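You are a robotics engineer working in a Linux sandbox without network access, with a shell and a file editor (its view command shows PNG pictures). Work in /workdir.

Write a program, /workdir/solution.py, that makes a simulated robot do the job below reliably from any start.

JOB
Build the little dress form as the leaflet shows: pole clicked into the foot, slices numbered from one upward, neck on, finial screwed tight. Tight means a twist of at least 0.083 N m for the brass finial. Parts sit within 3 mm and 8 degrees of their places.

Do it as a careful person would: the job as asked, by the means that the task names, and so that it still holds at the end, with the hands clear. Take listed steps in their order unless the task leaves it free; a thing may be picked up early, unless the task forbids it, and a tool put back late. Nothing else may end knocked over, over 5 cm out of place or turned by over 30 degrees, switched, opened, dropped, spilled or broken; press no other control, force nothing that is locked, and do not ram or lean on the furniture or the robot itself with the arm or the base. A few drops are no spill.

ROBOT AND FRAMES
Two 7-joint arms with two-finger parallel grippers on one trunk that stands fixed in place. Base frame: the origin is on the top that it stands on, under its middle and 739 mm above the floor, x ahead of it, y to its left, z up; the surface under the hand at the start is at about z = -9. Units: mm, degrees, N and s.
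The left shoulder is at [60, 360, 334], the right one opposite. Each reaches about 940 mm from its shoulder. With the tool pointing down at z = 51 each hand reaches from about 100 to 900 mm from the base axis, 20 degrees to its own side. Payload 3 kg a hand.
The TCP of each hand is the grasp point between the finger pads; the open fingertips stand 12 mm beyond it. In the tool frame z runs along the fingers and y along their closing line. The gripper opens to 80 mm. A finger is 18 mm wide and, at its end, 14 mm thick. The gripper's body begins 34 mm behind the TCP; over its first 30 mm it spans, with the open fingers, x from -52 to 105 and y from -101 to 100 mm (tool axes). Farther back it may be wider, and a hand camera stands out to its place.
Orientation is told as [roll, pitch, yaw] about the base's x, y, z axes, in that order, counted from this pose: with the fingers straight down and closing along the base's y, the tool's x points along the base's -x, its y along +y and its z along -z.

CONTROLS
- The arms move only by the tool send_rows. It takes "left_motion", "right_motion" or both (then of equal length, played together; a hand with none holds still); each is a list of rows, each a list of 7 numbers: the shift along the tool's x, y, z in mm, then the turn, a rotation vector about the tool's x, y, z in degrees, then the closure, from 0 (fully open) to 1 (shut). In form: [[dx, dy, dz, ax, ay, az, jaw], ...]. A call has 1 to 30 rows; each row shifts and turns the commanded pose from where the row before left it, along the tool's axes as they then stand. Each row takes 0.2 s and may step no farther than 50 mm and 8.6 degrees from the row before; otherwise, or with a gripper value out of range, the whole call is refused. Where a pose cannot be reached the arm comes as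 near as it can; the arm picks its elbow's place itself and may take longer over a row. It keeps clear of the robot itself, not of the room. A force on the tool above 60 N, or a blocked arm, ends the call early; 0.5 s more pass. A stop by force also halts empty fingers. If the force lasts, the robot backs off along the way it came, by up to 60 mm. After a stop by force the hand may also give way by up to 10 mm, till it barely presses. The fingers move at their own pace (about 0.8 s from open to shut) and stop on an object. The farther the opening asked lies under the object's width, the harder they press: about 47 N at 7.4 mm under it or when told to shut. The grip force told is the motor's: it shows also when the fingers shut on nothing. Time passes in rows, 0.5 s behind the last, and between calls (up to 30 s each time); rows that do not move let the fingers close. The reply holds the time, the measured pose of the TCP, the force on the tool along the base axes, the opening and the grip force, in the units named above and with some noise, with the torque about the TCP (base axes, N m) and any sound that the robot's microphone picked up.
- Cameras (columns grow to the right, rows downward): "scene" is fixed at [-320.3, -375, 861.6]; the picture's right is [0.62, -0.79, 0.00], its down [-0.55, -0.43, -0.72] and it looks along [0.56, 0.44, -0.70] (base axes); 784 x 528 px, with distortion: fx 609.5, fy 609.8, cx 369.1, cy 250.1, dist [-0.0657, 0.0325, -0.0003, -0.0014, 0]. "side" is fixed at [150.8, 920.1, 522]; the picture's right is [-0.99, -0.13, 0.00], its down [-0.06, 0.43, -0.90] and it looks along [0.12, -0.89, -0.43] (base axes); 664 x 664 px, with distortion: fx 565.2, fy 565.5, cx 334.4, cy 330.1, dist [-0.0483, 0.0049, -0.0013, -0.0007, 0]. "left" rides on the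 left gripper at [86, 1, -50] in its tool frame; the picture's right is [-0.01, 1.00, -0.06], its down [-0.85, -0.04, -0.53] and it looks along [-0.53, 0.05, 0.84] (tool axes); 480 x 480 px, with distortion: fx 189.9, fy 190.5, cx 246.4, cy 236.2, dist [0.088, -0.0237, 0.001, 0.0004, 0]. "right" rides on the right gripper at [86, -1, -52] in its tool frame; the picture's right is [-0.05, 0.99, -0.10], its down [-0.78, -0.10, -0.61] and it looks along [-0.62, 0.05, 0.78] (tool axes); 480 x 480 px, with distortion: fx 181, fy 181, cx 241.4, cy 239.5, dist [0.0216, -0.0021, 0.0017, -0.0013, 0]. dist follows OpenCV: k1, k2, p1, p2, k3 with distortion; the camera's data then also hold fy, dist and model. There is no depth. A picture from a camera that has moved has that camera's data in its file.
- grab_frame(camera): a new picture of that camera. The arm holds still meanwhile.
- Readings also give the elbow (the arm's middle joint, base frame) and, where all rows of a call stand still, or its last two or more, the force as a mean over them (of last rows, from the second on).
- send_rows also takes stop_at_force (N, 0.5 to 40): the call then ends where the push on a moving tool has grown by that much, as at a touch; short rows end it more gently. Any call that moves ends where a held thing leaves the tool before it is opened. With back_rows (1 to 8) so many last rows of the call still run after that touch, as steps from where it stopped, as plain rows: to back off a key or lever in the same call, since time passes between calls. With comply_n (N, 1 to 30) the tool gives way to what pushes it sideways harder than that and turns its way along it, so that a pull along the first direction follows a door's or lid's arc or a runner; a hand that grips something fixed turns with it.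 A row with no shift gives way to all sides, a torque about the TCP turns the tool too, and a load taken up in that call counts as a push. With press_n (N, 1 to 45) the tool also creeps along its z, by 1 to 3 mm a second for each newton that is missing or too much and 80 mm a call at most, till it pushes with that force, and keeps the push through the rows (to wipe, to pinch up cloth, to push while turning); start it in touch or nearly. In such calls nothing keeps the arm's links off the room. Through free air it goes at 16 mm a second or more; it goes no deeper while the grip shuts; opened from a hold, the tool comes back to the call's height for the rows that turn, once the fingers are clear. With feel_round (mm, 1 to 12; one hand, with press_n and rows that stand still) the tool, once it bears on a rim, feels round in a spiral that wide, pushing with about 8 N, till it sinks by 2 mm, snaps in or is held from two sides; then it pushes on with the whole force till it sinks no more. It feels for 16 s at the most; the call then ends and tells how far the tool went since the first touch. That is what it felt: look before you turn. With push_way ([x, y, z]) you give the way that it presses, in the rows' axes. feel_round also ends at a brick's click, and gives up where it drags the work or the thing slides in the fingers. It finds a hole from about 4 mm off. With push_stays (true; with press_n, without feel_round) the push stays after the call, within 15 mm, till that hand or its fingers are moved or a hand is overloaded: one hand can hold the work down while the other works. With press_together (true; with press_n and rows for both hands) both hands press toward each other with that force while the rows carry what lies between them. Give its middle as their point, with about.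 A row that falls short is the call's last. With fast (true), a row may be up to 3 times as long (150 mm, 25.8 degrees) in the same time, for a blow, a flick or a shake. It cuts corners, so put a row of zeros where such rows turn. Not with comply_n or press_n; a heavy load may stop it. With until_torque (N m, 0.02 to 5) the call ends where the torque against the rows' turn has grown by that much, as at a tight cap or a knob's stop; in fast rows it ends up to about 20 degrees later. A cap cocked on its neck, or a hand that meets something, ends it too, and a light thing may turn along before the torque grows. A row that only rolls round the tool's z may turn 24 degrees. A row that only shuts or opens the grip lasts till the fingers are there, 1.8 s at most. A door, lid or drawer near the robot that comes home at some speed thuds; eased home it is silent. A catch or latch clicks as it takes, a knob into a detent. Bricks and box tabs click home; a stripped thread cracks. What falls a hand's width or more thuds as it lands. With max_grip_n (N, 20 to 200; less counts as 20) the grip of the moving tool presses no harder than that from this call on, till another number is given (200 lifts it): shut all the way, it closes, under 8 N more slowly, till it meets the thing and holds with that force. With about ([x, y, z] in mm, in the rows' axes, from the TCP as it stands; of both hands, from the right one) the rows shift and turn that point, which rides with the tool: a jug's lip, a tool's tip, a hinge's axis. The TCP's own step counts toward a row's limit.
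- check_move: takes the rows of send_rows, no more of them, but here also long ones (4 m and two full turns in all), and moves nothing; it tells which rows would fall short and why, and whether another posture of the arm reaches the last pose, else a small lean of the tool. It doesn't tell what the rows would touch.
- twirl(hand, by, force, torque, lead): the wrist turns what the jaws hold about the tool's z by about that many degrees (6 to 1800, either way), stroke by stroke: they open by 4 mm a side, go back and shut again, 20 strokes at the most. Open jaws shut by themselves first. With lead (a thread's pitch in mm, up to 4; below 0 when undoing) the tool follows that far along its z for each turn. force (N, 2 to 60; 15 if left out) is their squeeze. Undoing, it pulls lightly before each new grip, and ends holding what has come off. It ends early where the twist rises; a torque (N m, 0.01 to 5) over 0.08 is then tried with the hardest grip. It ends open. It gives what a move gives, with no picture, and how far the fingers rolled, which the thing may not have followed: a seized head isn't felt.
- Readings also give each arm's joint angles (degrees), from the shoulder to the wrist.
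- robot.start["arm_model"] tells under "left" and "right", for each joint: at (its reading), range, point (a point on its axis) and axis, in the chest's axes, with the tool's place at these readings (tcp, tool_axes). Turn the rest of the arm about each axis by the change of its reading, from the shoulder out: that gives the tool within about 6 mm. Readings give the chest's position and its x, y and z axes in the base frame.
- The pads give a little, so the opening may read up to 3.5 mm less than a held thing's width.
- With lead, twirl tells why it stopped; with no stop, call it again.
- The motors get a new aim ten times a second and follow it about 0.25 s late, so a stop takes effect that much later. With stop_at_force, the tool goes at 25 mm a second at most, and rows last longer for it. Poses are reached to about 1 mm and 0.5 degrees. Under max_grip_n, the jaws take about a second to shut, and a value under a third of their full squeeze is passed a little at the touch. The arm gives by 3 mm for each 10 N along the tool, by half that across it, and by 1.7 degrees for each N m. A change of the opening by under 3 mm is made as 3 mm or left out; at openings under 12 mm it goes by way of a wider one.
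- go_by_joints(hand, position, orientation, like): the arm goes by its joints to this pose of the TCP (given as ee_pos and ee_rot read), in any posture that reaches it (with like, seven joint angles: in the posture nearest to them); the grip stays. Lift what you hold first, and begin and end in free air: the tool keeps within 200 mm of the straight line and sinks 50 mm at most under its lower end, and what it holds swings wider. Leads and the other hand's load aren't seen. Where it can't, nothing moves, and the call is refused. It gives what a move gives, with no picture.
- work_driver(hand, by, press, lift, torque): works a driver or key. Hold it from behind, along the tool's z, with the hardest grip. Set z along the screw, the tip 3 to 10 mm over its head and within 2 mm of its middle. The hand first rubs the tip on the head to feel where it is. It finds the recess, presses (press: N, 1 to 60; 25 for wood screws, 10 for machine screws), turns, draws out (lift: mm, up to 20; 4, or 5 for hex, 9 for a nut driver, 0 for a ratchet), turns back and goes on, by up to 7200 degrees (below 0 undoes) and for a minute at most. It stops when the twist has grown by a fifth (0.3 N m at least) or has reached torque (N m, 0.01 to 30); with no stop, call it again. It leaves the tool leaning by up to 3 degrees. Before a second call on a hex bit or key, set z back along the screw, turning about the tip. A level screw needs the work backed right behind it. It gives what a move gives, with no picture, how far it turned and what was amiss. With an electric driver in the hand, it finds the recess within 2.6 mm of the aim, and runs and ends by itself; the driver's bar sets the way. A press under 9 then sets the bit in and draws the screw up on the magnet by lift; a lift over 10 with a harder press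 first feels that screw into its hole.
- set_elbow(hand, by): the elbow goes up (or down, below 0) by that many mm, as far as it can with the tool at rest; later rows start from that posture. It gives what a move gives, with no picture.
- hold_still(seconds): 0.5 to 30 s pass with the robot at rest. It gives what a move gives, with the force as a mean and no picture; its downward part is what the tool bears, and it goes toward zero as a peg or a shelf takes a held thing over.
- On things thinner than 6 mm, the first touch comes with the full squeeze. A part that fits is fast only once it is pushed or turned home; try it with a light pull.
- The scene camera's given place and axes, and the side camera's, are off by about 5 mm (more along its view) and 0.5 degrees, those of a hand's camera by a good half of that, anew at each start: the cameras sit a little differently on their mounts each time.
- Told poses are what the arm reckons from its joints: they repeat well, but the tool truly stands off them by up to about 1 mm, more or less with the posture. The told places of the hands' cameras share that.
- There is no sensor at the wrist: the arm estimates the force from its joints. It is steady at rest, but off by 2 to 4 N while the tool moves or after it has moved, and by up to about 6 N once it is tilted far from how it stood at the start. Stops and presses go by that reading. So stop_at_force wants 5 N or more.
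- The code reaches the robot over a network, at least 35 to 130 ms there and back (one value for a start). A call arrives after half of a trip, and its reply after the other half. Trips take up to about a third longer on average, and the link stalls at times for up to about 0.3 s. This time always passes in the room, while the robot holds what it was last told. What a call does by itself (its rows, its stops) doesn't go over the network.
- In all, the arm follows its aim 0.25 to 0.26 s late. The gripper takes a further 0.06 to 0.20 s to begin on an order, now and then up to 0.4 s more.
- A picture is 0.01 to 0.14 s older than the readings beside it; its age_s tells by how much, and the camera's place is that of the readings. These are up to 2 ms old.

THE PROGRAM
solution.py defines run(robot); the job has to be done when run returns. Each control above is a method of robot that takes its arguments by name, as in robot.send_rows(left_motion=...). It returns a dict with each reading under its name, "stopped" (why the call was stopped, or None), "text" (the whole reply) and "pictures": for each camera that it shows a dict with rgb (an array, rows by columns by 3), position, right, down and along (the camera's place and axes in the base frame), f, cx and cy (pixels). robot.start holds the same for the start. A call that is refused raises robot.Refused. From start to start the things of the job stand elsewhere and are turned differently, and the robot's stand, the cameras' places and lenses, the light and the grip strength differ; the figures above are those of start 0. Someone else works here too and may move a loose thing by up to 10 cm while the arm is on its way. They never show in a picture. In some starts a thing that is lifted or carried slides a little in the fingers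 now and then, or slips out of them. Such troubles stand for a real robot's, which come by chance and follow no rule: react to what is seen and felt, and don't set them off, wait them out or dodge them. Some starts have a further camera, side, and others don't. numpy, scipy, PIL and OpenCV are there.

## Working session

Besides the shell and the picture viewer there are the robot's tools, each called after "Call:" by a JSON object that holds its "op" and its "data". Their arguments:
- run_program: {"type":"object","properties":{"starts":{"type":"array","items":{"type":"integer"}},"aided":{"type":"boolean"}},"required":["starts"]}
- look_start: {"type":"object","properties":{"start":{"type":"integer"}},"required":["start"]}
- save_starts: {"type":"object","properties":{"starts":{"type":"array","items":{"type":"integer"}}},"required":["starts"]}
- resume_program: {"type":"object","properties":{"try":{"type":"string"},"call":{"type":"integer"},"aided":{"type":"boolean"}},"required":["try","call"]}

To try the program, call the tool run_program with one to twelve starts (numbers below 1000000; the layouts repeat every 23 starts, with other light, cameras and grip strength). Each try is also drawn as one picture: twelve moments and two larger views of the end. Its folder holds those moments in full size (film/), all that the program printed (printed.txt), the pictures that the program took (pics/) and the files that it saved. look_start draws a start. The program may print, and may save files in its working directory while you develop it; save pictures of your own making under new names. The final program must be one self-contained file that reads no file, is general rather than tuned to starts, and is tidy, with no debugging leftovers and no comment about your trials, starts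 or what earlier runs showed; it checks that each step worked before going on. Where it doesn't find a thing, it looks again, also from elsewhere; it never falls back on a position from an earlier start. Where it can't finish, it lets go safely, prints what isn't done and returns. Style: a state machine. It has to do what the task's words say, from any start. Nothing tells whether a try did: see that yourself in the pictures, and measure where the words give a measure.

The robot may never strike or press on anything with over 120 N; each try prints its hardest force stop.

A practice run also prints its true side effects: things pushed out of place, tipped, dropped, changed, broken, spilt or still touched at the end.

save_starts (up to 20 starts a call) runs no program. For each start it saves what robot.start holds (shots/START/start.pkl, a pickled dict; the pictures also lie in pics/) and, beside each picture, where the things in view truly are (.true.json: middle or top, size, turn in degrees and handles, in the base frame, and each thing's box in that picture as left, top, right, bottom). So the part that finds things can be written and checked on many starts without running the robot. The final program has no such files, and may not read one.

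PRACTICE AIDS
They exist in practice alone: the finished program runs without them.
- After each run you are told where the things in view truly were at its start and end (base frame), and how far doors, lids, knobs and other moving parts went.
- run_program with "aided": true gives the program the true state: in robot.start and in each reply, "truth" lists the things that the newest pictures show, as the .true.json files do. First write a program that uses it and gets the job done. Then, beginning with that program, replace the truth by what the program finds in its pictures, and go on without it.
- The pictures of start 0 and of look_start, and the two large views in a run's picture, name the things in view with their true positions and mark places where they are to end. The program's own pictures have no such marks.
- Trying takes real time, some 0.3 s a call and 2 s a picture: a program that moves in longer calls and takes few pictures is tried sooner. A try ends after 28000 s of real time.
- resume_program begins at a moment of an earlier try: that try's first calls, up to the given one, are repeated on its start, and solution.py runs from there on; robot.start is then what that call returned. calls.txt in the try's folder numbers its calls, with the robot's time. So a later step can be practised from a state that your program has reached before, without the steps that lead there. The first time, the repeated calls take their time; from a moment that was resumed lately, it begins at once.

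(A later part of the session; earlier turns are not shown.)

```bash
cd /workdir && cat src/00_head.py src/10_geometry.py src/20_shapes.py src/30_views.py
```

```text
"""Builds the little dress form: foot, pole, eight slices, neck and finial."""
from enum import Enum, auto
from functools import cache, cached_property
from itertools import islice, product
from typing import NamedTuple

import cv2
import numpy as np
from numpy.linalg import inv, norm
from scipy.optimize import linear_sum_assignment
from scipy.sparse.csgraph import dijkstra
from scipy.spatial import ConvexHull
from scipy.spatial.distance import cdist
from scipy.spatial.transform import Rotation


# ---------------------------------------------------------------- geometry

UP = np.array([0.0, 0.0, 1.0])


def pose(position=(0, 0, 0), angles=(0, 0, 0)):
    """A 4 x 4 pose from a position and roll, pitch and yaw in degrees."""
    T = np.eye(4)
    T[:3, :3] = Rotation.from_euler("xyz", angles, degrees=True).as_matrix()
    T[:3, 3] = position
    return T


def nudge(step):
    """A 4 x 4 pose from a shift and a rotation vector in radians."""
    T = np.eye(4)
    T[:3, :3] = Rotation.from_rotvec(step[3:]).as_matrix()
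    T[:3, 3] = step[:3]
    return T


def between(A, B):
    """The shift and rotation vector that lead from pose A to pose B, in A's axes."""
    D = inv(A) @ B
    return np.r_[D[:3, 3], Rotation.from_matrix(D[:3, :3]).as_rotvec()]


def moved(T, shift):
    """The pose T shifted along the base axes."""
    return pose(shift) @ T


def apply(T, points):
    return points @ T[:3, :3].T + T[:3, 3]


def apply_each(poses, points):
    return points @ poses[:, :3, :3].transpose(0, 2, 1) + poses[:, None, :3, 3]


def yaw_of(T):
    return np.degrees(np.arctan2(T[1, 0], T[0, 0]))


def tilt_of(T):
    return np.degrees(np.arccos(min(1.0, abs(T[2, 2]))))


def wrap(angle, period=360):
    return (angle + period / 2) % period - period / 2


def flat_gap(A, B):
    """The distance between two poses as seen from above."""
    return norm(A[:2, 3] - B[:2, 3])


def oval(a, b, z, power=2.0, count=48):
    turn = np.arange(count) * 2 * np.pi / count
    c, s = np.cos(turn), np.sin(turn)
    radius = (np.abs(c) ** power + np.abs(s) ** power) ** (-1 / power)
    return np.c_[a * radius * c, b * radius * s, np.full(count, float(z))]


def disc(radius, z, count=48):
    return oval(radius, radius, z, count=count)


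def oblong(a, b, z):
    return np.array([[a, b, z], [-a, b, z], [-a, -b, z], [a, -b, z]], float)


def corners(xs, ys, zs):
    return np.array(list(product(xs, ys, zs)), float)


def row_of(a, b, count):
    return np.linspace(np.array(a, float), np.array(b, float), count)


ALL_WAYS = np.vstack([disc(np.cos(rise), np.sin(rise), 16) for rise in np.radians([0, 20, 45, 70])])


class Solid:
    """The convex hull of some points."""

    def __init__(self, *rings):
        self.points = np.vstack(rings)
        hull = ConvexHull(self.points)
        self.faces = hull.equations
        self.planes = np.unique(self.faces.round(4), axis=0)
        self.bounds = np.vstack([self.planes, np.c_[ALL_WAYS, -(self.points @ ALL_WAYS.T).max(0)]])
        self.edges = np.array([(corner[k - 1], corner[k - 2], face, other[k])
                               for face, (corner, other) in enumerate(zip(hull.simplices, hull.neighbors))
                               for k in range(3) if other[k] > face])
        normals = self.faces[self.edges[:, 2:], :3]
        self.sharp = (normals[:, 0] * normals[:, 1]).sum(1) < np.cos(np.radians(36))
        self.middle = (self.points.min(0) + self.points.max(0)) / 2
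        self.radius = norm(self.points - self.middle, axis=1).max()

    def lines(self, eye):
        """The ends of the outline edges and creases that face an eye."""
        facing = (self.faces[:, :3] @ eye + self.faces[:, 3] > 0)[self.edges[:, 2:]].sum(1)
        return self.edges[(facing == 1) | ((facing == 2) & self.sharp), :2]

    def gap(self, points, radii):
        """How far each ball keeps from the solid at the least; below zero where it reaches in."""
        gaps = norm(points - self.middle, axis=-1) - self.radius - radii
        near = gaps < 40
        depths = (points[near] @ self.bounds[:, :3].T + self.bounds[:, 3]).max(-1)
        gaps[near] = depths - np.broadcast_to(radii, gaps.shape)[near]
        return gaps

    def hides(self, points, eye, grow):
        """Which of the points lie behind or in the solid, grown by so much, as seen from an eye."""
        near = points @ self.planes[:, :3].T + self.planes[:, 3] - grow
        far = self.planes[:, :3] @ eye + self.planes[:, 3] - grow
        crossing = near / (near - far + 1e-12)
        enters = np.where(near > 0, crossing, 0).max(1)
        leaves = np.where(far > 0, crossing, 1).min(1)
        return (enters < leaves) & ~((near > 0) & (far > 0)).any(1)


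class Shape:
    """Convex solids and flat marks. A mark is a loop, and whether its inside is lighter (1), darker (-1) or either (0).

    Marks face upward, but for the underside's, which is the mouth of a hole.
    """

    def __init__(self, solids, marks=(), underside=None):
        self.solids, self.marks = solids, marks
        self.loops = [(*mark, 1) for mark in marks] + [(underside, 0, -1)] * (underside is not None)
        self.points = np.vstack([solid.points for solid in solids] + [loop for loop, _, _ in self.loops])
        self.height = self.points[:, 2].max()
        self.outline = self.points[np.unique((self.points @ np.vstack([ALL_WAYS, -ALL_WAYS]).T).argmax(0))]

    def lines(self, eye, marked):
        """The edges to be expected from an eye: the numbers of their ends, and their shade."""
        found, first = [np.zeros((0, 3), int)], 0
        for solid in self.solids:
            ends = solid.lines(eye) + first
            found.append(np.c_[ends, np.zeros(len(ends), int)])
            first += len(solid.points)
        for loop, shade, facing in self.loops:
            ends = first + np.arange(len(loop))
            if marked and facing * (eye[2] - loop[0, 2]) > 0:
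                found.append(np.c_[ends, np.roll(ends, -1), np.full(len(loop), shade)])
            first += len(loop)
        return np.vstack(found)


class Body:
    """A shape at a pose."""

    def __init__(self, name, shape, T, scale=1.0):
        self.name, self.shape, self.T, self.scale = name, shape, T, scale

    def at(self, T):
        return Body(self.name, self.shape, T, self.scale)

    def local(self, points):
        return (points - self.T[:3, 3]) @ self.T[:3, :3] / self.scale

    def world(self, points):
        return apply(self.T, points * self.scale)

    @property
    def height(self):
        return self.shape.height * self.scale

    @property
    def middle(self):
        return self.world(self.shape.height / 2 * UP)

    @property
    def upright(self):
        return bool(self.T[2, 2] > 0.7)

    @property
    def breadth(self):
        return np.ptp(self.shape.outline[:, 1]) * self.scale

    @property
    def outline(self):
        return self.world(self.shape.outline)

    def gap(self, points, radii=0.0):
        local = self.local(points)
        return self.scale * np.min([solid.gap(local, radii / self.scale) for solid in self.shape.solids], 0)

    def hides(self, points, eye, grow):
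        points, eye = self.local(points), self.local(eye)
        rays = (points - eye) / norm(points - eye, axis=1)[:, None]
        hidden = np.zeros(len(points), bool)
        for solid in self.shape.solids:
            close = norm(np.cross(rays, solid.middle - eye), axis=1) < solid.radius + 2 * abs(grow)
            if close.any():
                hidden[close] |= solid.hides(points[close], eye, grow)
        return hidden


# ---------------------------------------------------------------- shapes, in mm at the nominal size

# The outlines of the printed digits in tenths of a millimetre, each with the ink on its left.
DIGITS = {
    1: "-10,65 -40,44 -41,32 -38,29 -14,44 -10,42 -9,-41 -14,-46 -40,-48 -42,-61 -39,-65 43,-65 46,-60 44,-47 19,-46 "
       "16,-42 14,63",
    2: "-28,63 -40,51 -45,38 -44,33 -22,31 -11,45 3,48 14,42 16,28 9,14 -35,-28 -46,-46 -46,-62 -37,-65 44,-63 "
       "46,-49 42,-43 -8,-43 -13,-39 -11,-34 24,-5 38,13 44,32 38,54 30,62 13,69 -5,70",
    3: "-15,66 -28,61 -36,54 -44,35 -23,32 -15,44 -5,49 4,49 14,43 18,31 16,20 6,13 -12,10 -14,-5 15,-14 20,-21 "
       "20,-35 14,-44 2,-48 -14,-45 -25,-29 -44,-30 -47,-33 -39,-52 -26,-62 -11,-66 13,-66 35,-56 45,-40 46,-25 "
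       "42,-14 33,-5 18,1 38,17 42,28 42,39 36,53 22,64 6,67",
    4: "8,69 1,63 -49,-15 -50,-34 -45,-38 8,-38 11,-43 11,-62 33,-64 36,-60 36,-40 52,-35 53,-21 51,-18 39,-18 "
       "35,-14 35,65 31,69; 9,38 10,-15 7,-18 -25,-17 -24,-10",
    5: "-37,68 -40,63 -44,-3 -23,-5 -8,2 7,2 18,-9 20,-25 16,-36 6,-44 -11,-43 -25,-29 -45,-31 -47,-35 -45,-42 "
       "-37,-54 -20,-63 4,-65 22,-61 36,-51 44,-37 47,-21 45,-3 37,11 23,21 1,24 -17,18 -17,44 -13,50 37,50 38,66 "
       "36,68",
    6: "-5,68 -25,61 -39,44 -46,14 -46,-18 -40,-41 -29,-56 -12,-65 10,-66 27,-60 41,-45 46,-25 43,-6 36,8 19,18 0,20 "
       "-20,11 -19,28 -12,42 -4,48 9,46 19,36 37,38 41,42 36,53 26,62 13,67; -2,1 12,-2 20,-18 16,-39 11,-44 2,-46 "
       "-6,-45 -13,-40 -19,-25 -17,-8",
    7: "39,65 -42,65 -46,62 -46,49 -43,45 14,45 17,42 -19,-23 -26,-53 -24,-65 -7,-65 -2,-62 9,-13 41,45",
    8: "-22,66 -37,56 -45,40 -43,22 -28,3 -39,-4 -46,-16 -47,-39 -38,-55 -22,-63 -11,-66 21,-64 35,-55 44,-40 46,-27 "
       "43,-14 37,-4 26,5 40,21 42,43 35,56 21,65 -1,68; -11,-6 5,-5 16,-12 19,-32 12,-45 -6,-48 -18,-40 -21,-22 "
       "-18,-13; -6,50 8,49 16,37 14,21 4,14 -11,16 -18,25 -17,42",
}
# The form's half width and half depth where the slices meet, from the bottom up.
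SEAMS = [(40.2, 25.4), (42.9, 27.1), (39.5, 25.4), (31.8, 21.5), (29.3, 20.2), (34.5, 24.3), (39.3, 27.0), (42.3, 23.4),
         (28.2, 15.8)]
BULGES = {2: [(41.7, 26.8, 7.3)], 6: [(36.9, 26.0, 7.3)], 8: [(42.8, 21.1, 5.8), (38.4, 18.2, 10.9)]}
SLICES = range(1, 9)
SLICE_HEIGHT = 14.55
HOLE = (8.9, 6.1)
BOARD = np.array([136.0, 328.0, 6.0])  # half depth, half length, thickness
HOLDER_ON_BOARD = np.array([89.0, -103.2, 0.0])


def slice_shape(number):
    """Odd slices are pale with dark ink, even ones dark with white ink. Each bears its underlined number twice."""
    rings = [(*SEAMS[number - 1], 0), *BULGES.get(number, []), (*SEAMS[number], SLICE_HEIGHT)]
    digit = [np.array([[*map(int, point.split(",")), 0] for point in loop.split()]) / 10 + [0, 1.5, 0]
             for loop in DIGITS[number].split(";")]
    ink = [loop + [17.4, 0, SLICE_HEIGHT] for loop in [*digit, oblong(4.3, 0.95, 0) - [0, 8.1, 0]]]
    pale = number % 2
    marks = [(loop * [side, side, 1], -1 if pale else 1) for loop in ink for side in (1, -1)]
    return Shape([Solid(*[oval(*ring, 2.4) for ring in rings])], [(oblong(*HOLE, SLICE_HEIGHT), -pale), *marks],
                 oblong(*HOLE, 0))


SHAPES = {number: slice_shape(number) for number in SLICES}
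INK = {number: Shape([], SHAPES[number].marks[1:]) for number in SLICES}
SHAPES["neck"] = Shape([Solid(disc(15.5, 0.2), disc(14.0, 16.6))], [(oblong(*HOLE, 16.6), -1)], oblong(*HOLE, 0.2))
SHAPES["finial"] = Shape([Solid(disc(13.2, 0.2), disc(13.2, 10.3), disc(5.5, 13.9)),
                          Solid(disc(5.5, 13.9), disc(7.7, 19.9), disc(7.4, 21.8), disc(1.8, 27.9))], underside=disc(2.8, 0.2, 16))
SHAPES["foot"] = Shape([Solid(disc(51.2, 0.9), disc(51.2, 10.3), disc(17.9, 19.2)), Solid(disc(18.7, 33.4), disc(18.3, 54.2))],
                       [(oblong(8.7, 5.9, 54.2), -1)])
SHAPES["pole"] = Shape([Solid(oblong(8.36, 5.5, 0), oblong(8.36, 5.5, 155.9), oblong(6.55, 3.7, 157.7)),
                        Solid(disc(2.55, 157.7, 16), disc(2.55, 167.2, 16))])
SHAPES["stud"] = Shape([Solid(disc(2.55, 160.5, 16), disc(2.55, 167.2, 16))])
SHAPES["holder"] = Shape([Solid(oblong(20.6, 17.7, 0), oblong(20.6, 17.7, 22.9))])
SHAPES["leaflet"] = Shape([Solid(corners([0], [-210, 210], [3]), corners([180], [-210, 210], [262]), [[181, 0, 259]])])
SHAPES["board"] = Shape([Solid(oblong(*BOARD[:2], -BOARD[2]), oblong(*BOARD[:2], 0))])

ORDER = ("pole", *SLICES, "neck", "finial")
SOCKET, SHOULDER, TIP = 54.2, 191.5, 201.0  # heights in the finished form
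SEATS = {"pole": 33.8, **{name: SOCKET + 14.9 * k for k, name in enumerate(ORDER[1:-1])}, "finial": SHOULDER}
SHAPES["tip"] = Shape([Solid(solid.points.clip(min=[-9, -9, 115]) + SEATS["pole"] * UP) for solid in SHAPES["pole"].solids])


@cache
def form_shape(count):
    """The foot with so many parts in their places."""
    levels = [("foot", 0)] + [(name, SEATS[name]) for name in ORDER[:count]]
    top, height = levels[-1]
    return Shape([Solid(solid.points + [0, 0, z]) for name, z in levels for solid in SHAPES[name].solids],
                 [(loop + [0, 0, height], shade) for loop, shade in SHAPES[top].marks[bool(count):]])


def hand_bodies(tool, opening):
    """The fingers and the palm, somewhat large, as they stand in the way of the hand's own camera."""
    return [Body("hand", FINGER, tool @ pose(angles=(0, 0, turn)) @ pose((0, opening / 2, 0))) for turn in (0, 180)] + [
        Body("hand", PALM, tool)]


FINGER = Shape([Solid(corners([-9.5, 9.5], [0, 15], [12.5, -7])),
                Solid(corners([-9.5, 9.5], [5, 16], [-5]), corners([-11, 11], [3, 28], [-36]))])
PAD = pose((0, 0, -6))  # the TCP, seen from the middle of the part of the pads that is used
PALM = Shape([Solid(corners([-21, 21], [-103, 103], [-33]), corners([-33, 33], [-103, 103], [-90]))])


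# ---------------------------------------------------------------- pictures

def camera_pose(picture):
    T = pose(picture["position"])
    T[:3, :3] = Rotation.from_matrix(np.c_[picture["right"], picture["down"], picture["along"]]).as_matrix()
    return T


def sample(image, pixels):
    return cv2.remap(image, pixels.astype(np.float32), None, cv2.INTER_LINEAR, borderMode=cv2.BORDER_REPLICATE)


class Eye:
    """A hand's camera: where it is told to sit on the tool, and what the pictures say is wrong with that."""

    def __init__(self, picture, tool):
        self.mount = inv(tool) @ camera_pose(picture)
        self.error = np.zeros(6)
        self.cast = 0.0


class View:
    """One picture from a hand's camera. What the hand covers is left out, and so is what a given load covers."""

    def __init__(self, picture, eye, opening, load=None):
        self.eye, self.opening = eye, opening
        self.tool = camera_pose(picture) @ inv(eye.mount)
        self.error = np.zeros(3)
        self.image = picture["rgb"].astype(np.float32)
        self.smooth = cv2.GaussianBlur(self.image, (0, 0), 0.7)
        self.focal = np.array([picture["f"], picture.get("fy", picture["f"])])
        self.centre = np.array([picture["cx"], picture["cy"]])
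        self.lens = picture.get("dist", np.zeros(5))
        self.hand = hand_bodies(self.tool, opening) + ([load.at(self.tool @ load.T)] if load else [])
        self.update()
        self.clear = np.ones(self.image.shape[:2], np.float32)
        for body in self.hand:
            for solid in body.shape.solids:
                ends = body.world(solid.points)[solid.edges[:, :2]]
                pixels, ahead = self.project(row_of(ends[:, 0], ends[:, 1], 12).reshape(-1, 3), 4.0)
                cv2.fillConvexPoly(self.clear, cv2.convexHull(pixels[ahead].astype(np.int32)), 0)
        self.clear = cv2.erode(self.clear, np.ones((7, 7)), borderType=cv2.BORDER_CONSTANT, borderValue=0)

    @cached_property
    def tint(self):
        """How much redder than blue each pixel is."""
        red, _, blue = cv2.split(cv2.GaussianBlur(self.image, (0, 0), 1.2) + 6)
        return np.log(red / blue)

    @cached_property
    def light(self):
        return self.image.mean(2)

    @cached_property
    def gradients(self):
        soft = cv2.GaussianBlur(self.image, (0, 0), 1.0)
        return [cv2.Sobel(soft, -1, *way, scale=1 / 8) for way in ((1, 0), (0, 1))]

    def update(self):
        self.T = moved(self.tool @ self.eye.mount @ nudge(self.eye.error), self.error)
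        self.place = self.T[:3, 3]

    def project(self, points, widest=3.3):
        """Pixels of points, and whether they lie ahead of the lens."""
        seen = (points - self.place) @ self.T[:3, :3]
        depth = np.maximum(seen[..., 2], 1.0)
        x, y = seen[..., 0] / depth, seen[..., 1] / depth
        r = np.minimum(x * x + y * y, widest)
        k1, k2, p1, p2, k3 = self.lens
        gain = 1 + r * (k1 + r * (k2 + r * k3))
        bent = np.stack([x * gain + 2 * p1 * x * y + p2 * (r + 2 * x * x),
                         y * gain + 2 * p2 * x * y + p1 * (r + 2 * y * y)], -1)
        return bent * self.focal + self.centre, (seen[..., 2] > 5) & (r < widest)

    def shows(self, points):
        """Whether points lie in the picture, clear of the hand."""
        pixels, ahead = self.project(points)
        return ahead & (sample(self.clear, pixels.reshape(-1, *pixels.shape[-2:])).reshape(ahead.shape) > 0.5)

    def detail(self, points):
        """Pixels to the square millimetre on a level surface at these points."""
        rays = points - self.place
        depth = np.maximum(rays @ self.T[:3, 2], 0.6 * norm(rays, axis=-1))
        return self.focal[0] ** 2 * np.maximum(-rays[..., 2], 0) / depth ** 3


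# ---------------------------------------------------------------- fitting shapes to the edges in pictures

class Edges:
    """Points along the edges that a body should show in a view."""

    def __init__(self, view, body, others, marked=True):
        lines = body.shape.lines(body.local(view.place), marked)
        ends = body.world(body.shape.points)[lines[:, :2]]
        pixels, ahead = view.project(ends)
        long = norm(ends[:, 1] - ends[:, 0], axis=1) > 250
        lengths = np.where(long, 300, norm(pixels[:, 1] - pixels[:, 0], axis=1).clip(max=400) * ahead.any(1))
        reach = np.cumsum(lengths)
        steps = np.arange(0.5, lengths.sum(), 1.5)
        which = np.searchsorted(reach, steps)
        self.share = (reach[which] - steps) / lengths[which]
        self.lines = lines[which]
        points = self.points(body)
        pixels, keep = view.project(points)
        keep &= (np.abs(pixels / view.image.shape[1::-1] - 0.5) < 0.49).all(1)
        for other, grow in [(body, -0.1)] + [(other, 0.7) for other in view.hand + others if other is not body]:
            keep[keep] = ~other.hides(points[keep], view.place, grow)
        self.share, self.lines = self.share[keep], self.lines[keep]

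    def __len__(self):
        return len(self.lines)

    def points(self, body):
        ends = body.shape.points[self.lines[:, :2]]
        return body.world(ends[:, 0] + self.share[:, None] * (ends[:, 1] - ends[:, 0]))

    def geometry(self, view, body):
        """The points, their pixels, the normals there, and how far the edge moves in the picture with its point."""
        points = self.points(body)
        pixels = view.project(points[:, None] + 0.1 * np.eye(4, 3, -1))[0]
        slopes = (pixels[:, 1:] - pixels[:, :1]) / 0.1
        ends = body.shape.points[self.lines[:, :2]]
        along = np.einsum("ni,nij->nj", (ends[:, 1] - ends[:, 0]) @ body.T[:3, :3].T, slopes)
        normals = along[:, ::-1] * [1, -1] / (norm(along, axis=1)[:, None] + 1e-9)
        return points, pixels[:, 0], normals, np.einsum("nij,nj->ni", slopes, normals)

    def strength(self, change):
        """How well changes of colour across the edges, one row to a point, suit them."""
        light = change.mean(-1)
        shade = self.lines[:, 2:]
        return np.where(shade == 0, np.sqrt(light ** 2 + 2 * ((change - light[..., None]) ** 2).sum(-1)),
                        np.maximum(shade * light, 0))

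    def match(self, view, pixels, normals, reach):
        """The offset of the likeliest edge in the picture from each point, and how far to trust it."""
        offsets = np.arange(-reach - 0.5, reach + 0.75, 0.5)
        across, along = normals[:, None], (normals[:, ::-1] * [1, -1])[:, None]
        spots = pixels[:, None] + offsets[:, None] * across
        strength = self.strength(sum(side * sample(view.smooth, spots + k * along + 0.6 * side * across)
                                     for k, side in product((-1.2, 0, 1.2), (1, -1))) / 3.6)
        before, at, after = strength[:, :-2], strength[:, 1:-1], strength[:, 2:]
        score = np.sqrt(at) * ((at >= before) & (at > after)) * np.exp(-(offsets[1:-1] / reach) ** 2)
        best = np.arange(len(score)), score.argmax(1)
        fine = 0.25 * (after[best] - before[best]) / np.maximum(2 * at[best] - before[best] - after[best], 1e-6)
        return offsets[1:-1][best[1]] + np.clip(fine, -0.25, 0.25), np.clip((at[best] - 1.5) / 5, 0, 1) * (score[best] > 0)


def spread(shift, height, tilt, turn):
    """How far a pose may be off, in mm and degrees."""
    return np.r_[np.broadcast_to(shift, 2), height, np.radians([*np.broadcast_to(tilt, 2), turn])]


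def fit(bodies, views, spreads, others=(), reaches=(5, 4, 3, 2, 2, 1.5), calibrate=False):
    """Moves bodies onto the edges in views and tells what share of each body's edges was found.

    With calibrate, the common size of the bodies and the errors of the cameras are found along with them.
    """
    eyes = list({id(view.eye): view.eye for view in views}.values())
    starts = [body.T for body in bodies]
    at_eyes = 6 * len(bodies)
    at_views = at_eyes + 6 * len(eyes)
    slack = np.concatenate([*spreads, np.tile(spread(3, 6, 0.4, 0.4) if calibrate else [1e-6] * 6, len(eyes)),
                            np.full(3 * len(views), 0.4 if calibrate else 1e-6), [0.05 if calibrate else 1e-7]])
    for reach in reaches:
        drift = np.concatenate([between(T, body.T) for T, body in zip(starts, bodies)]
                               + [eye.error * calibrate for eye in eyes] + [view.error * calibrate for view in views] + [[0]])
        normal, pull = np.diag(slack ** -2.0), -drift / slack ** 2
        tally = np.zeros((len(bodies), 2))
        for (b, body), (v, view) in product(enumerate(bodies), enumerate(views)):
            edges = Edges(view, body, [*bodies, *others], marked=reach < 3.5)
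            if len(edges) < 12:
                continue
            points, pixels, normals, slopes = edges.geometry(view, body)
            offsets, trust = edges.match(view, pixels, normals, reach)
            weights = trust / (1 + (offsets / (0.3 * reach)) ** 2) * min(1.0, 250 / len(edges))
            arms, R = points - body.T[:3, 3], body.T[:3, :3]
            J = np.c_[slopes @ R, np.cross(arms, slopes) @ R, -slopes @ view.T[:3, :3],
                      -np.cross(points - view.place, slopes) @ view.T[:3, :3], -slopes, (slopes * arms).sum(1)]
            e = at_eyes + 6 * eyes.index(view.eye)
            columns = np.r_[6 * b:6 * b + 6, e:e + 6, at_views + 3 * v:at_views + 3 * v + 3, len(slack) - 1]
            normal[np.ix_(columns, columns)] += J.T @ (weights[:, None] * J)
            pull[columns] += J.T @ (weights * offsets)
            tally[b] += (trust * (np.abs(offsets) < 0.8)).sum(), len(edges)
        step = slack * np.linalg.solve(normal * np.outer(slack, slack), pull * slack)
        for b, body in enumerate(bodies):
            body.T = body.T @ nudge(step[6 * b:6 * b + 6])
        if calibrate:
            for body in bodies:
                body.scale *= 1 + step[-1]
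            for e, eye in enumerate(eyes):
                eye.error += step[at_eyes + 6 * e:at_eyes + 6 * e + 6]
            for v, view in enumerate(views):
                view.error += step[at_views + 3 * v:at_views + 3 * v + 3]
                view.update()
    return tally[:, 0] / np.maximum(tally[:, 1], 40)


def sweep(body, views, others, *ranges, frame=None, marked=True):
    """Moves a body to the best of all shifts along x, y and z and turns about them, given as six ranges.

    The axes are its own, or those of a frame. Tells how strong its edges are there.
    """
    frame = body.T if frame is None else frame
    steps = np.array(list(product(*ranges)), float)
    turns = Rotation.from_rotvec(steps[:, 3:], degrees=True).as_matrix()
    scores, count = np.zeros(len(steps)), 0
    for view in views:
        edges = Edges(view, body, others, marked)
        if len(edges) < 12:
            continue
        every = slice(None, None, 1 + len(edges) // 200)
        edges.lines, edges.share = edges.lines[every], edges.share[every]
        points, _, normals, _ = edges.geometry(view, body)
        tried = np.einsum("kij,nj->nki", turns, apply(inv(frame), points)) + steps[:, :3]
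        pixels = view.project(apply(frame, tried))[0]
        change = sum(sample(gradient, pixels) * normals[:, k, None, None] for k, gradient in enumerate(view.gradients))
        scores += np.sqrt(edges.strength(change).clip(max=16)).sum(0)
        count += len(edges)
    best = steps[scores.argmax()]
    body.T = frame @ nudge(np.r_[best[:3], np.radians(best[3:])]) @ inv(frame) @ body.T
    return scores.max() / max(count, 40)


def span(reach, step):
    return np.arange(-(reach // step), reach // step + 1) * step
```

```bash
cd /workdir && cat src/35_finding.py
```

```text
# ---------------------------------------------------------------- finding the things

@cache
def pattern(name):
    """The look of the marks on a shape's top, at one pixel to the millimetre."""
    fine, (a, b) = 8, (25, 12) if name in SLICES else (12, 9)
    marks = SHAPES[name].marks
    canvas = np.zeros(((2 * b + 1) * fine, (2 * a + 1) * fine), np.float32)
    for group, level in ((marks[:1], marks[0][1] or -0.15), (marks[1:], marks[-1][1] * 0.9)):
        cv2.fillPoly(canvas, [((loop[:, :2] + [a + 0.5, b + 0.5]) * fine).astype(np.int32) for loop, _ in group], level)
    return cv2.GaussianBlur(cv2.resize(canvas, (2 * a + 1, 2 * b + 1), interpolation=cv2.INTER_AREA), (0, 0), 0.9)


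def read_marks(view, names, T, scale, reach, turns):
    """For each name, how like its marks the picture is around the pose T, and the pose where it is most so."""
    b, a = np.array(pattern(names[0]).shape) // 2 + reach
    x, y = np.meshgrid(np.arange(-a, a + 1.0), np.arange(-b, b + 1.0))
    top = np.stack([x, y, np.full(x.shape, SHAPES[names[0]].height)], -1) * scale
    best = dict.fromkeys(names, (0.0, T))
    for turn in turns:
        turned = T @ pose(angles=(0, 0, turn))
        points = apply(turned, top)
        patch, shown = sample(view.light, view.project(points)[0]), view.shows(points)
        covered = cv2.matchTemplate(shown.astype(np.float32), np.ones_like(pattern(names[0])), cv2.TM_CCORR)
        for name in names:
            likeness = cv2.matchTemplate(patch, pattern(name), cv2.TM_CCOEFF_NORMED)
            _, score, _, spot = cv2.minMaxLoc(likeness * (covered > 0.9 * pattern(name).size))
            if score > best[name][0]:
                best[name] = score, turned @ pose([*(np.array(spot) - reach) * scale, 0])
    return best


def turn_to_marks(body, views, reach):
    """Turns a round body so that its hole lies as the views show it, and tells how like a hole that is."""
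    turns = span(87, 6)
    scores = [np.mean([read_marks(view, [body.name], body.T, body.scale, reach, [turn])[body.name][0] for view in views] or 0)
              for turn in turns]
    body.T = body.T @ pose(angles=(0, 0, turns[np.argmax(scores)]))
    return max(scores)


def best_views(views, point, count):
    """The views that show a point in most detail."""
    around = point + disc(22, 0, 6)
    return sorted([view for view in views if view.shows(around).all()], key=lambda view: -view.detail(point))[:count]


class Map:
    """What views agree on, as seen from above at one height."""

    STEP = 2.5

    def __init__(self, views, height):
        x, y = np.meshgrid(np.arange(30, 660, self.STEP), np.arange(-680, 760, self.STEP))
        self.points = np.stack([x, y, np.full(x.shape, height)], -1)
        self.warm, self.blue, self.dark, total = np.zeros((4, *x.shape))
        for view in views:
            weight = view.detail(self.points) * view.shows(self.points)
            pixels = view.project(self.points)[0]
            tint = sample(view.tint, pixels) - view.eye.cast
            self.warm += weight * (tint > 0.17)
            self.blue += weight * (tint < -0.17)
            self.dark += weight * (np.abs(tint) < 0.25) * (sample(view.light, pixels) < 0.8 * np.median(view.light))
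            total += weight
        for layer in (self.warm, self.blue, self.dark):
            layer /= np.maximum(total, 0.15)

    def brush(self, radius):
        return cv2.getStructuringElement(cv2.MORPH_ELLIPSE, (2 * int(radius / self.STEP) + 1,) * 2)

    def bulk(self, layer, radius):
        """Where a layer has room for a disc of that radius."""
        return cv2.morphologyEx((layer > 0.5).astype(np.uint8), cv2.MORPH_OPEN, self.brush(radius))

    def patches(self, mask):
        """The points of each connected patch of a mask, the largest first."""
        count, labels = cv2.connectedComponents(mask)
        return sorted((self.points[labels == k] for k in range(1, count)), key=len, reverse=True)

    def small_fry(self, layer):
        """A layer without the patches that are far larger than any part."""
        labels = cv2.connectedComponents(self.bulk(layer, 5))[1]
        return layer * ((labels == 0) | (np.bincount(labels.ravel())[labels] * self.STEP ** 2 < 22000))

    def peaks(self, layer, inner, outer, least):
        """The middles of the patches that fill a disc of the inner radius and end before the outer one."""
        away = norm(np.stack(np.meshgrid(*[span(outer + 10, self.STEP)] * 2)), axis=0)
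        core, ring = away < inner, (away > outer) & (away < outer + 10)
        score = cv2.filter2D(layer, -1, core / core.sum() - ring / ring.sum())
        score = cv2.GaussianBlur(score, (0, 0), inner / self.STEP / 3)
        tops = (score > least) & (score == cv2.dilate(score, self.brush(1.5 * inner)))
        return self.points[tops][np.argsort(-score[tops])]

    def without(self, layer, bodies, rim):
        """A layer with the ground that bodies stand on left out."""
        keep = np.ones(layer.shape, np.uint8)
        for body in bodies:
            cells = (body.world(body.shape.points)[:, :2] - self.points[0, 0, :2]) / self.STEP
            cv2.fillConvexPoly(keep, cv2.convexHull(cells.round().astype(np.int32)), 0)
        return layer * cv2.erode(keep, self.brush(rim))


LEVEL = spread(3, 3, 0.05, 4)
LOOSE = spread(3, 4, 10, 5)
WIDE = (8, 6, 5, 4, 4, 3, 2.5, 2, 1.5)


def board_guesses(views, room):
    """The work board where it was last seen, and where the largest blue patch is."""
    if room.board is not None:
        yield Body("board", SHAPES["board"], room.board, room.scale)
    layout = Map(views, 0.0)
    for patch in layout.patches(layout.bulk(layout.blue, 14))[:1]:
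        middle, sides, turn = cv2.minAreaRect(patch[:, :2].astype(np.float32))
        yield Body("board", SHAPES["board"], pose([*middle, -2], (0, 0, wrap(turn + 90 * (sides[0] > sides[1]), 180))),
                   max(sides) / 2 / BOARD[1])


def find_board(views, room):
    """The work board, with the cameras set right by its edges."""
    for eye in {view.eye for view in views}:
        eye.cast = np.median(np.concatenate([view.tint[view.clear > 0] for view in views if view.eye is eye]))
    for board in board_guesses(views, room):
        sweep(board, views, [], span(16, 4), span(16, 4), span(8, 4), [0], [0], span(2, 0.7))
        share = fit([board], views, [spread(5, 5, 0.05, 2)], reaches=WIDE, calibrate=True)[0]
        if share > 0.3 and 0.85 < board.scale < 1.2:
            return board
    return None


def shown(shape, body, views):
    """What share of the edges of a shape, which is a detail of a body, the views show."""
    return fit([Body("detail", shape, body.T, body.scale)], views, [spread(0.5, 0.5, 0.05, 0.05)], reaches=(2, 1.5))[0]


def settle(body, views, room):
    """Fits a part that may lie askew, lays it flat if it all but is, and tells how well it fits."""
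    others = room.others(body.name)
    share = fit([body], views, [LOOSE], others)[0]
    floor = room.floor(body.T[None, :3, 3], rim=0)[0]
    if tilt_of(body.T) * body.shape.outline[:, 0].max() < 120 and abs(body.T[2, 3] - floor) < 2.5:
        body.T = pose([*body.T[:2, 3], floor], (0, 0, yaw_of(body.T)))
        share = fit([body], views, [spread(2, 0.5, 0.05, 3)], others, reaches=(3, 2, 1.5))[0]
    return share


def find_form(views, room, count):
    """The foot, with so many parts on it."""
    layout = Map(views, room.board[2, 3] + 12)
    spots = room.near_board(layout.peaks(layout.dark + layout.warm * (count > 1), 42, 58, 0.2), 60)[:3 + count // 2]
    found = []
    for spot in [body.T[:3, 3] for body in room.things.values() if body.name == "form"] + list(spots):
        form = Body("form", form_shape(count), pose([*spot[:2], room.board[2, 3]]), room.scale)
        seen = best_views(views, spot, 6)
        foot = Body("foot", SHAPES["foot"], form.T, room.scale)
        sweep(foot, seen, [], span(24, 2), span(24, 2), [0], [0], [0], [0])
        fit([foot], seen, [spread(3, 0.5, 0.05, 0.01)], reaches=(4, 4))
        if count:
            turned = [form.at(foot.T @ pose(angles=(0, 0, turn))) for turn in range(0, 180, 10)]
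            form = max(turned, key=lambda body: sweep(body, seen[:4], [], *[[0]] * 6))
        else:
            turn_to_marks(foot, seen[:3], 3)
            form.T = foot.T
        found.append((fit([form], seen, [spread(2, 0.5, 0.05, 4)], reaches=(3, 2, 1.5))[0], form))
        if found[-1][0] > 0.6:
            break
    return likeliest(found, 0.35)


def find_leaflet(views, room):
    """The leaflet stands beyond the board."""
    T = room.board @ pose([BOARD[0] * room.scale + 40, 0, room.table - room.board[2, 3]])
    leaflet = Body("leaflet", SHAPES["leaflet"], T)
    sweep(leaflet, views, [], span(42, 3), [0], [0], [0], [0], span(9, 0.75))
    sweep(leaflet, views, [], span(9, 3), span(140, 3), [0], [0], [0], span(1.5, 0.75))
    return likeliest([(fit([leaflet], views, [spread(5, 1, 0.05, 2)])[0], leaflet)], 0.3)


def find_clutter(views, room):
    """Low mounds over whatever large, warm-coloured things lie beside the board."""
    layout = Map(views, room.table + 25)
    beside = np.abs(apply(inv(room.board), layout.points)[..., 1]) < 630
    mounds = []
    for patch in layout.patches(layout.bulk(layout.warm * beside, 55)):
        rim = cv2.convexHull(patch[:, :2].astype(np.float32))[:, 0]
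        mounds.append(Body("clutter", Shape([Solid(np.c_[rim, np.zeros(len(rim))], np.c_[
            0.55 * rim + 0.45 * patch[:, :2].mean(0), np.full(len(rim), 95)])]), pose((0, 0, room.table))))
    return {("clutter", k): mound for k, mound in enumerate(mounds)}


def likeliest(found, least):
    share, body = max(found, key=lambda pair: pair[0], default=(0, None))
    return body if share > least else None


def resting(name, spot, room, angles=(0, 0, 0)):
    """A part so turned, with its middle over a spot and its lowest point on the floor."""
    body = Body(name, SHAPES[name], pose(angles=angles), room.scale)
    return body.at(moved(body.T, [*(spot - body.middle)[:2], room.floor(spot[None], rim=10)[0] - body.outline[:, 2].min()]))


def find_slices(views, room, spots):
    """The slices that lie face up at these spots, told apart by their numbers."""
    scores, tried = np.zeros((len(spots), len(SLICES))), {}
    for j, spot in enumerate(spots):
        seen = best_views(views, spot, 5)
        reads = [read_marks(view, SLICES, resting(1, spot, room).T, room.scale, 12, span(86, 8)) for view in seen[:3]]
        likeness = np.array([np.mean([read[number][0] for read in reads] or 0) for number in SLICES])
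        for k in np.flatnonzero(likeness > max(0.45, likeness.max() - 0.12)):
            body = tried[j, k] = Body(SLICES[k], SHAPES[SLICES[k]], likeliest([read[SLICES[k]] for read in reads], 0), room.scale)
            share = settle(body, seen, room)
            if DEBUG and share > 0.5: print("   slice", body.name, np.array([likeness[k], share, shown(INK[body.name], body, seen[:3])]))
            if share > 0.45 and shown(INK[body.name], body, seen[:3]) > 0.35:
                scores[j, k] = 1 + likeness[k] + share
    found = {}
    for j, k in zip(*linear_sum_assignment(scores, maximize=True)):
        if scores[j, k] and all(flat_gap(tried[j, k].T, other.T) > 25 for other in found.values()):
            found[SLICES[k]] = tried[j, k]
    return found


def tumbled(name, spot, room):
    """A slice, the neck or the finial in all the ways that it may have come to rest at a spot."""
    leans = {"neck": [(0, 0), (180, 0), (95, 0), (0, 95)], "finial": [(0, 0), (0, 90), (0, 116)]}.get(
        name, [(0, 0), (22, 0), (0, 18), (180, 0), (202, 0), (180, 18)])
    return [resting(name, spot, room, (*lean, yaw)) for lean in leans for yaw in range(0, 360 if sum(lean) % 180 else 180, 15)]


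def best_guess(guesses, views, room):
    """Fits the most promising of many guesses at how a part lies at one spot, and gives the best with how well it fits."""
    seen = best_views(views, guesses[0].middle, 6)
    others = [body for body in room.others(guesses[0].name) if body.gap(guesses[0].middle[None])[0] < 90]
    guesses = sorted(guesses, key=lambda body: -sweep(body, seen[:4], others, span(12, 2), span(12, 2), *[[0]] * 4,
                                                      frame=pose(body.middle), marked=body.name not in SLICES))
    found = []
    for upright in (True, False):
        for body in [body for body in guesses if body.upright == upright][:4]:
            found.append((fit([body], seen, [LOOSE], others, (4, 3, 3, 2, 2, 1.5))[0], body.at(body.T)))
            turn = min(5, 300 / body.height)
            sweep(body, seen[:4], others, span(2, 2), span(2, 2), span(6, 3), span(2 * turn, turn), span(2 * turn, turn),
                  span(turn, turn), frame=pose(body.middle))
            found.append((fit([body], seen, [LOOSE], others, (3, 3, 2, 2, 1.5))[0], body))
    share, body = max(found, key=lambda pair: pair[0])
    if DEBUG: print("   guess", body.name, body.middle, [round(max([float(s) for s, b in found if b.upright == u] or [0]), 2) for u in (1, 0)])
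    if body.upright:
        settle(body, seen, room)
    return share, body


def find_tumbled(views, room, names, spots):
    """Those of the named parts that lie at these spots, any way up."""
    shares, found = dict.fromkeys(names, 0), {}
    for spot in spots:
        tried = [best_guess(tumbled(name, spot, room), views, room) for name in names if shares[name] < 0.75]
        for share, body in sorted(tried, key=lambda pair: pair[0] + 0.13 * pair[1].upright)[-1:]:
            if share > max(shares[body.name], 0.55 if body.upright else 0.68):
                shares[body.name], found[body.name] = share, body
    return found


def bars(views, room):
    """The spots and headings at which two long edges run side by side, as far apart as the pole is wide."""
    layout = Map([], room.board[2, 3] + 9)
    grain, total = np.zeros(layout.points.shape[:2], complex), 0.15
    for view in views:
        weight = view.detail(layout.points) * view.shows(layout.points)
        top = sample(view.smooth, view.project(layout.points)[0])
        slopes = (cv2.Sobel(top, -1, 1, 0) + 1j * cv2.Sobel(top, -1, 0, 1)) ** 2
        grain += weight * slopes.sum(-1) / (np.abs(slopes).sum(-1) + 1500)
        total += weight
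    grain = layout.without(grain / total, [*room.things.values(), *room.stand], 3)
    headings, scores = np.arange(0, 180, 3), []
    x, y = np.meshgrid(*[span(80, layout.STEP)] * 2)
    for way in np.exp(-1j * np.radians(headings)):
        along = (x + 1j * y) * way
        lines = [np.exp(-(along.imag - side * room.scale) ** 2 / 4) * (np.abs(along.real) < 76) for side in (8.4, -8.4)]
        scores.append(np.minimum(*[cv2.filter2D(-(grain * way ** 2).real, -1, line / line.sum()) for line in lines]))
    best = np.max(scores, 0) * room.over_board(layout.points, 190)
    tops = np.argwhere((best > 0.15) & (best == cv2.dilate(best, layout.brush(25))))
    return [(layout.points[j, k], headings[np.argmax([score[j, k] for score in scores])])
            for j, k in sorted(tops, key=lambda top: -best[tuple(top)])]


def pole_guesses(views, room):
    """The pole upright or leaning in its holder, standing free, and fallen over, each with how well it fits."""
    home, others = Body("pole", SHAPES["pole"], moved(room.things["holder"].T, 4 * UP), room.scale), room.others("pole")
    pole = home.at(home.T)
    yield fit([pole], views, [spread(2, 1, 1, 4)], others)[0], pole
    pole = home.at(home.T)
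    sweep(pole, views, others, [0], [0], range(0, 20, 4), span(12, 0.8), span(12, 0.8), [0])
    yield fit([pole], views, [LOOSE], others, (3, 3, 2, 2, 1.5))[0], pole
    tiles = home.world(np.array(sorted(corners(span(200, 50), span(200, 50), [0]), key=norm)))
    for spot, yaw in product(room.near_board(tiles, 25), (0, 60, 120)):
        pole = resting("pole", spot, room, (0, 0, yaw))
        seen = best_views(views, pole.middle, 5)
        sweep(pole, seen, [], span(27, 3), span(27, 3), *[[0]] * 4, frame=home.T)
        if fit([pole], seen, [spread(3, 1, 0.3, 30)], reaches=(4, 3, 2, 1.5))[0] > 0.42:
            yield best_guess([resting("pole", pole.middle, room, (0, 0, turn)) for turn in range(0, 180, 15)], views, room)
    for spot, heading in bars(views, room)[:5]:
        lying = [resting("pole", spot, room, (90 + lean, 0, heading + 90)) for lean in span(12, 3)]
        yield best_guess([body.at(body.T @ pose(shift * UP)) for body in lying for shift in span(48, 24)], views, room)


def find_pole(views, room):
    """The pole, wherever it is. Many edges on the bench look somewhat like a lying one, so that has to fit better."""
    found = []
    for share, pole in pole_guesses(views, room):
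        found.append((share - 0.1 * (not pole.upright), pole))
        if found[-1][0] > 0.62:
            break
    if DEBUG: print("   pole", [round(float(share), 2) for share, _ in found])
    pole = likeliest(found, 0.48)
    return pole and stud_end(pole, views)


def stud_end(pole, views):
    """The pole as it is or end for end, whichever puts its stud where the views show one."""
    ends = [pole] + [pole.at(pole.T @ pose(157.7 * UP, (180, 0, 0)))] * (not pole.upright)
    if DEBUG: print("   studs", np.array([shown(SHAPES["stud"], body, views) for body in ends]))
    return max(ends, key=lambda body: shown(SHAPES["stud"], body, views))


def take_stock(views, room, count):
    """Fills the room with what the views show, so many parts being on the form."""
    board = find_board(views, room)
    if board is None:
        raise Trouble("the work board is not in sight")
    room.furnish(board.T, board.scale)
    holder = Body("holder", SHAPES["holder"], board.T @ pose(HOLDER_ON_BOARD * board.scale, (0, 0, 90)), board.scale)
    fixed = {"holder": holder, "leaflet": find_leaflet(views, room), "form": find_form(views, room, count)}
    for name, body in fixed.items():
        if body is None:
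            raise Trouble(f"the {name} is not in sight")
    room.things = fixed | find_clutter(views, room)
    layout = Map(views, room.board[2, 3] + 10)
    warm = layout.without(layout.warm, fixed.values(), 4)
    slices = find_slices(views, room, room.near_board(layout.peaks(warm, 22, 45, 0.45), 190)[:16])
    room.things |= {name: slices[name] for name in ORDER[count:] if name in slices}
    calibrate(views, room, board)
    for group, size in ((SLICES, (22, 45, 0.45)), (("neck", "finial"), (11, 20, 0.3))):
        spots = layout.peaks(layout.without(layout.small_fry(warm), room.things.values(), 5), *size)
        missing = [name for name in ORDER[count:] if name in group and name not in room.things]
        room.things |= find_tumbled(views, room, missing, room.near_board(spots, 190)[:6])
    if not count and (pole := find_pole(views, room)):
        room.things["pole"] = pole
    calibrate(views, room, board)


def calibrate(views, room, board):
    """Fits the board, the things on it and the cameras to one another."""
    bodies = [board] + [body for body in room.things.values() if body.name not in ("leaflet", "clutter")]
    fit(bodies, views, [LOOSE if tilt_of(body.T) > 0.5 else LEVEL for body in bodies], reaches=(3, 3, 2, 2, 1.5), calibrate=True)
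    room.furnish(board.T, board.scale)


def recognise(body, view, others, slack):
    """Fits a part to one close view, and tells whether it is there and is the part that it was taken for."""
    share = fit([body], [view], [slack], others, (6, 5, 4, 3, 2, 2, 1.5))[0]
    if DEBUG: print("   recognise", body.name, round(share, 2))
    if body.name == "pole":
        return share > 0.4 and stud_end(body, [view]) is body
    if body.name not in SLICES or not body.upright:
        return share > 0.4
    reads = {number: read[0] for number, read in read_marks(view, SLICES, body.T, body.scale, 2, [0]).items()}
    if DEBUG: print("   reads", np.round(list(reads.values()), 2), round(shown(INK[body.name], body, [view]), 2))
    return min(share, shown(INK[body.name], body, [view])) > 0.4 and reads[body.name] > max(reads.values()) - 0.02


def find_mounted(name, views, form):
    """How far over its place on the form the views show a part; infinite if it is not there."""
    seat = form.T @ pose(SEATS[name] * form.scale * UP)
    body, under = Body(name, SHAPES[name], seat, form.scale), [form.at(moved(form.T, -UP))]
    sweep(body, views, under, [0], [0], range(0, 9, 2), [0], [0], span(3, 3))
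    share = fit([body], views, [spread(0.6, 3, 1, 3)], under, (3.4, 3, 2, 2, 1.5))[0]
    if DEBUG: print("   mounted", name, round(share, 2), between(seat, body.T)[:3])
    return body.T[2, 3] - seat[2, 3] if share > 0.5 else np.inf


def find_perched(name, views, room):
    """A slice or the neck that has stayed on the pole's shoulder; None if it is not there."""
    form = room.things["form"]
    guesses = [Body(name, SHAPES[name], form.T @ pose(SHOULDER * form.scale * UP, (0, 0, yaw)), form.scale)
               for yaw in range(0, 180, 15)]
    return likeliest([best_guess(guesses, views, room)], 0.55)


def study_form(form, count, view, others):
    """Fits the form, with so many parts on it, to a close view, and tells whether it is there. The pole's top counts most."""
    share = fit([form], [view], [spread(2, 0.1, 0.05, 3)], others)[0]
    if count:
        tip = Body("tip", SHAPES["tip"], form.T, form.scale)
        top = [Body(name, SHAPES[name], form.T @ pose((SEATS[name] * form.scale - 1) * UP), form.scale)
               for name in ORDER[1:count][-1:]]
        tip_share = fit([tip], [view], [spread(1.5, 0.3, 0.02, 3)], top + others, (4, 3, 2, 2, 1.5))[0]
        if DEBUG: print("   form %.2f tip %.2f" % (share, tip_share), between(form.T, tip.T)[:3])
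        if tip_share > 0.45:
            form.T = tip.T
    return share > 0.35


def load_guesses(body, view):
    """Where a part in the fingers may be: as it was, or slid and swung by a little or by more."""
    yield body.at(body.T)
    swing = min(4, 100 / body.height)
    for far in (1, 3):
        guess = body.at(body.T)
        sweep(guess, [view], [], span(4 * far, far), span(2, 1), span(4 * far, far), span(swing, swing),
              span(2 * swing * far, swing * far), span(3 * far, 3 * far))
        yield guess
    pads = view.tool @ inv(PAD)
    swung = [body.at(pads @ pose(angles=(0, turn, 0)) @ inv(pads) @ body.T) for turn in span(84, 12)]
    yield from sorted(swung, key=lambda guess: -sweep(guess, [view], [], span(6, 2), [0], span(6, 2), [0], span(6, swing), [0],
                                                      frame=pads))[:3]
    for drop, pitch in product((0, -5), (0, 15, -15, 35, -35)) if body.name in SLICES else ():
        T = body.T @ pose(drop * UP, (0, pitch, 0))
        yield body.at(read_marks(view, [body.name], T, body.scale, 30, span(48, 4))[body.name][1])


def study_load(held, view):
    """The part in the fingers where a view shows it, with its pose in the tool's frame; None if it is not there."""
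    found = []
    for body in load_guesses(held.at(view.tool @ held.T), view):
        fit([body], [view], [spread(2, 2, 3, 3)], reaches=(3.4,) * 4 if len(found) < 3 else (8, 6, 5, 3.4, 3.4))
        found.append((fit([body], [view], [spread(1, 1, 1, 2)], reaches=(3, 2, 2, 1.5, 1.5))[0], body))
        if DEBUG: print("   load", len(found), round(found[-1][0], 2), between(DOWN, inv(view.tool) @ body.T)[:3])
        if max(share for share, _ in found) > 0.8 - 0.04 * min(len(found), 3):
            break
    body = likeliest(found, 0.4)
    return body and body.at(inv(view.tool) @ body.T)


DEBUG = False
```

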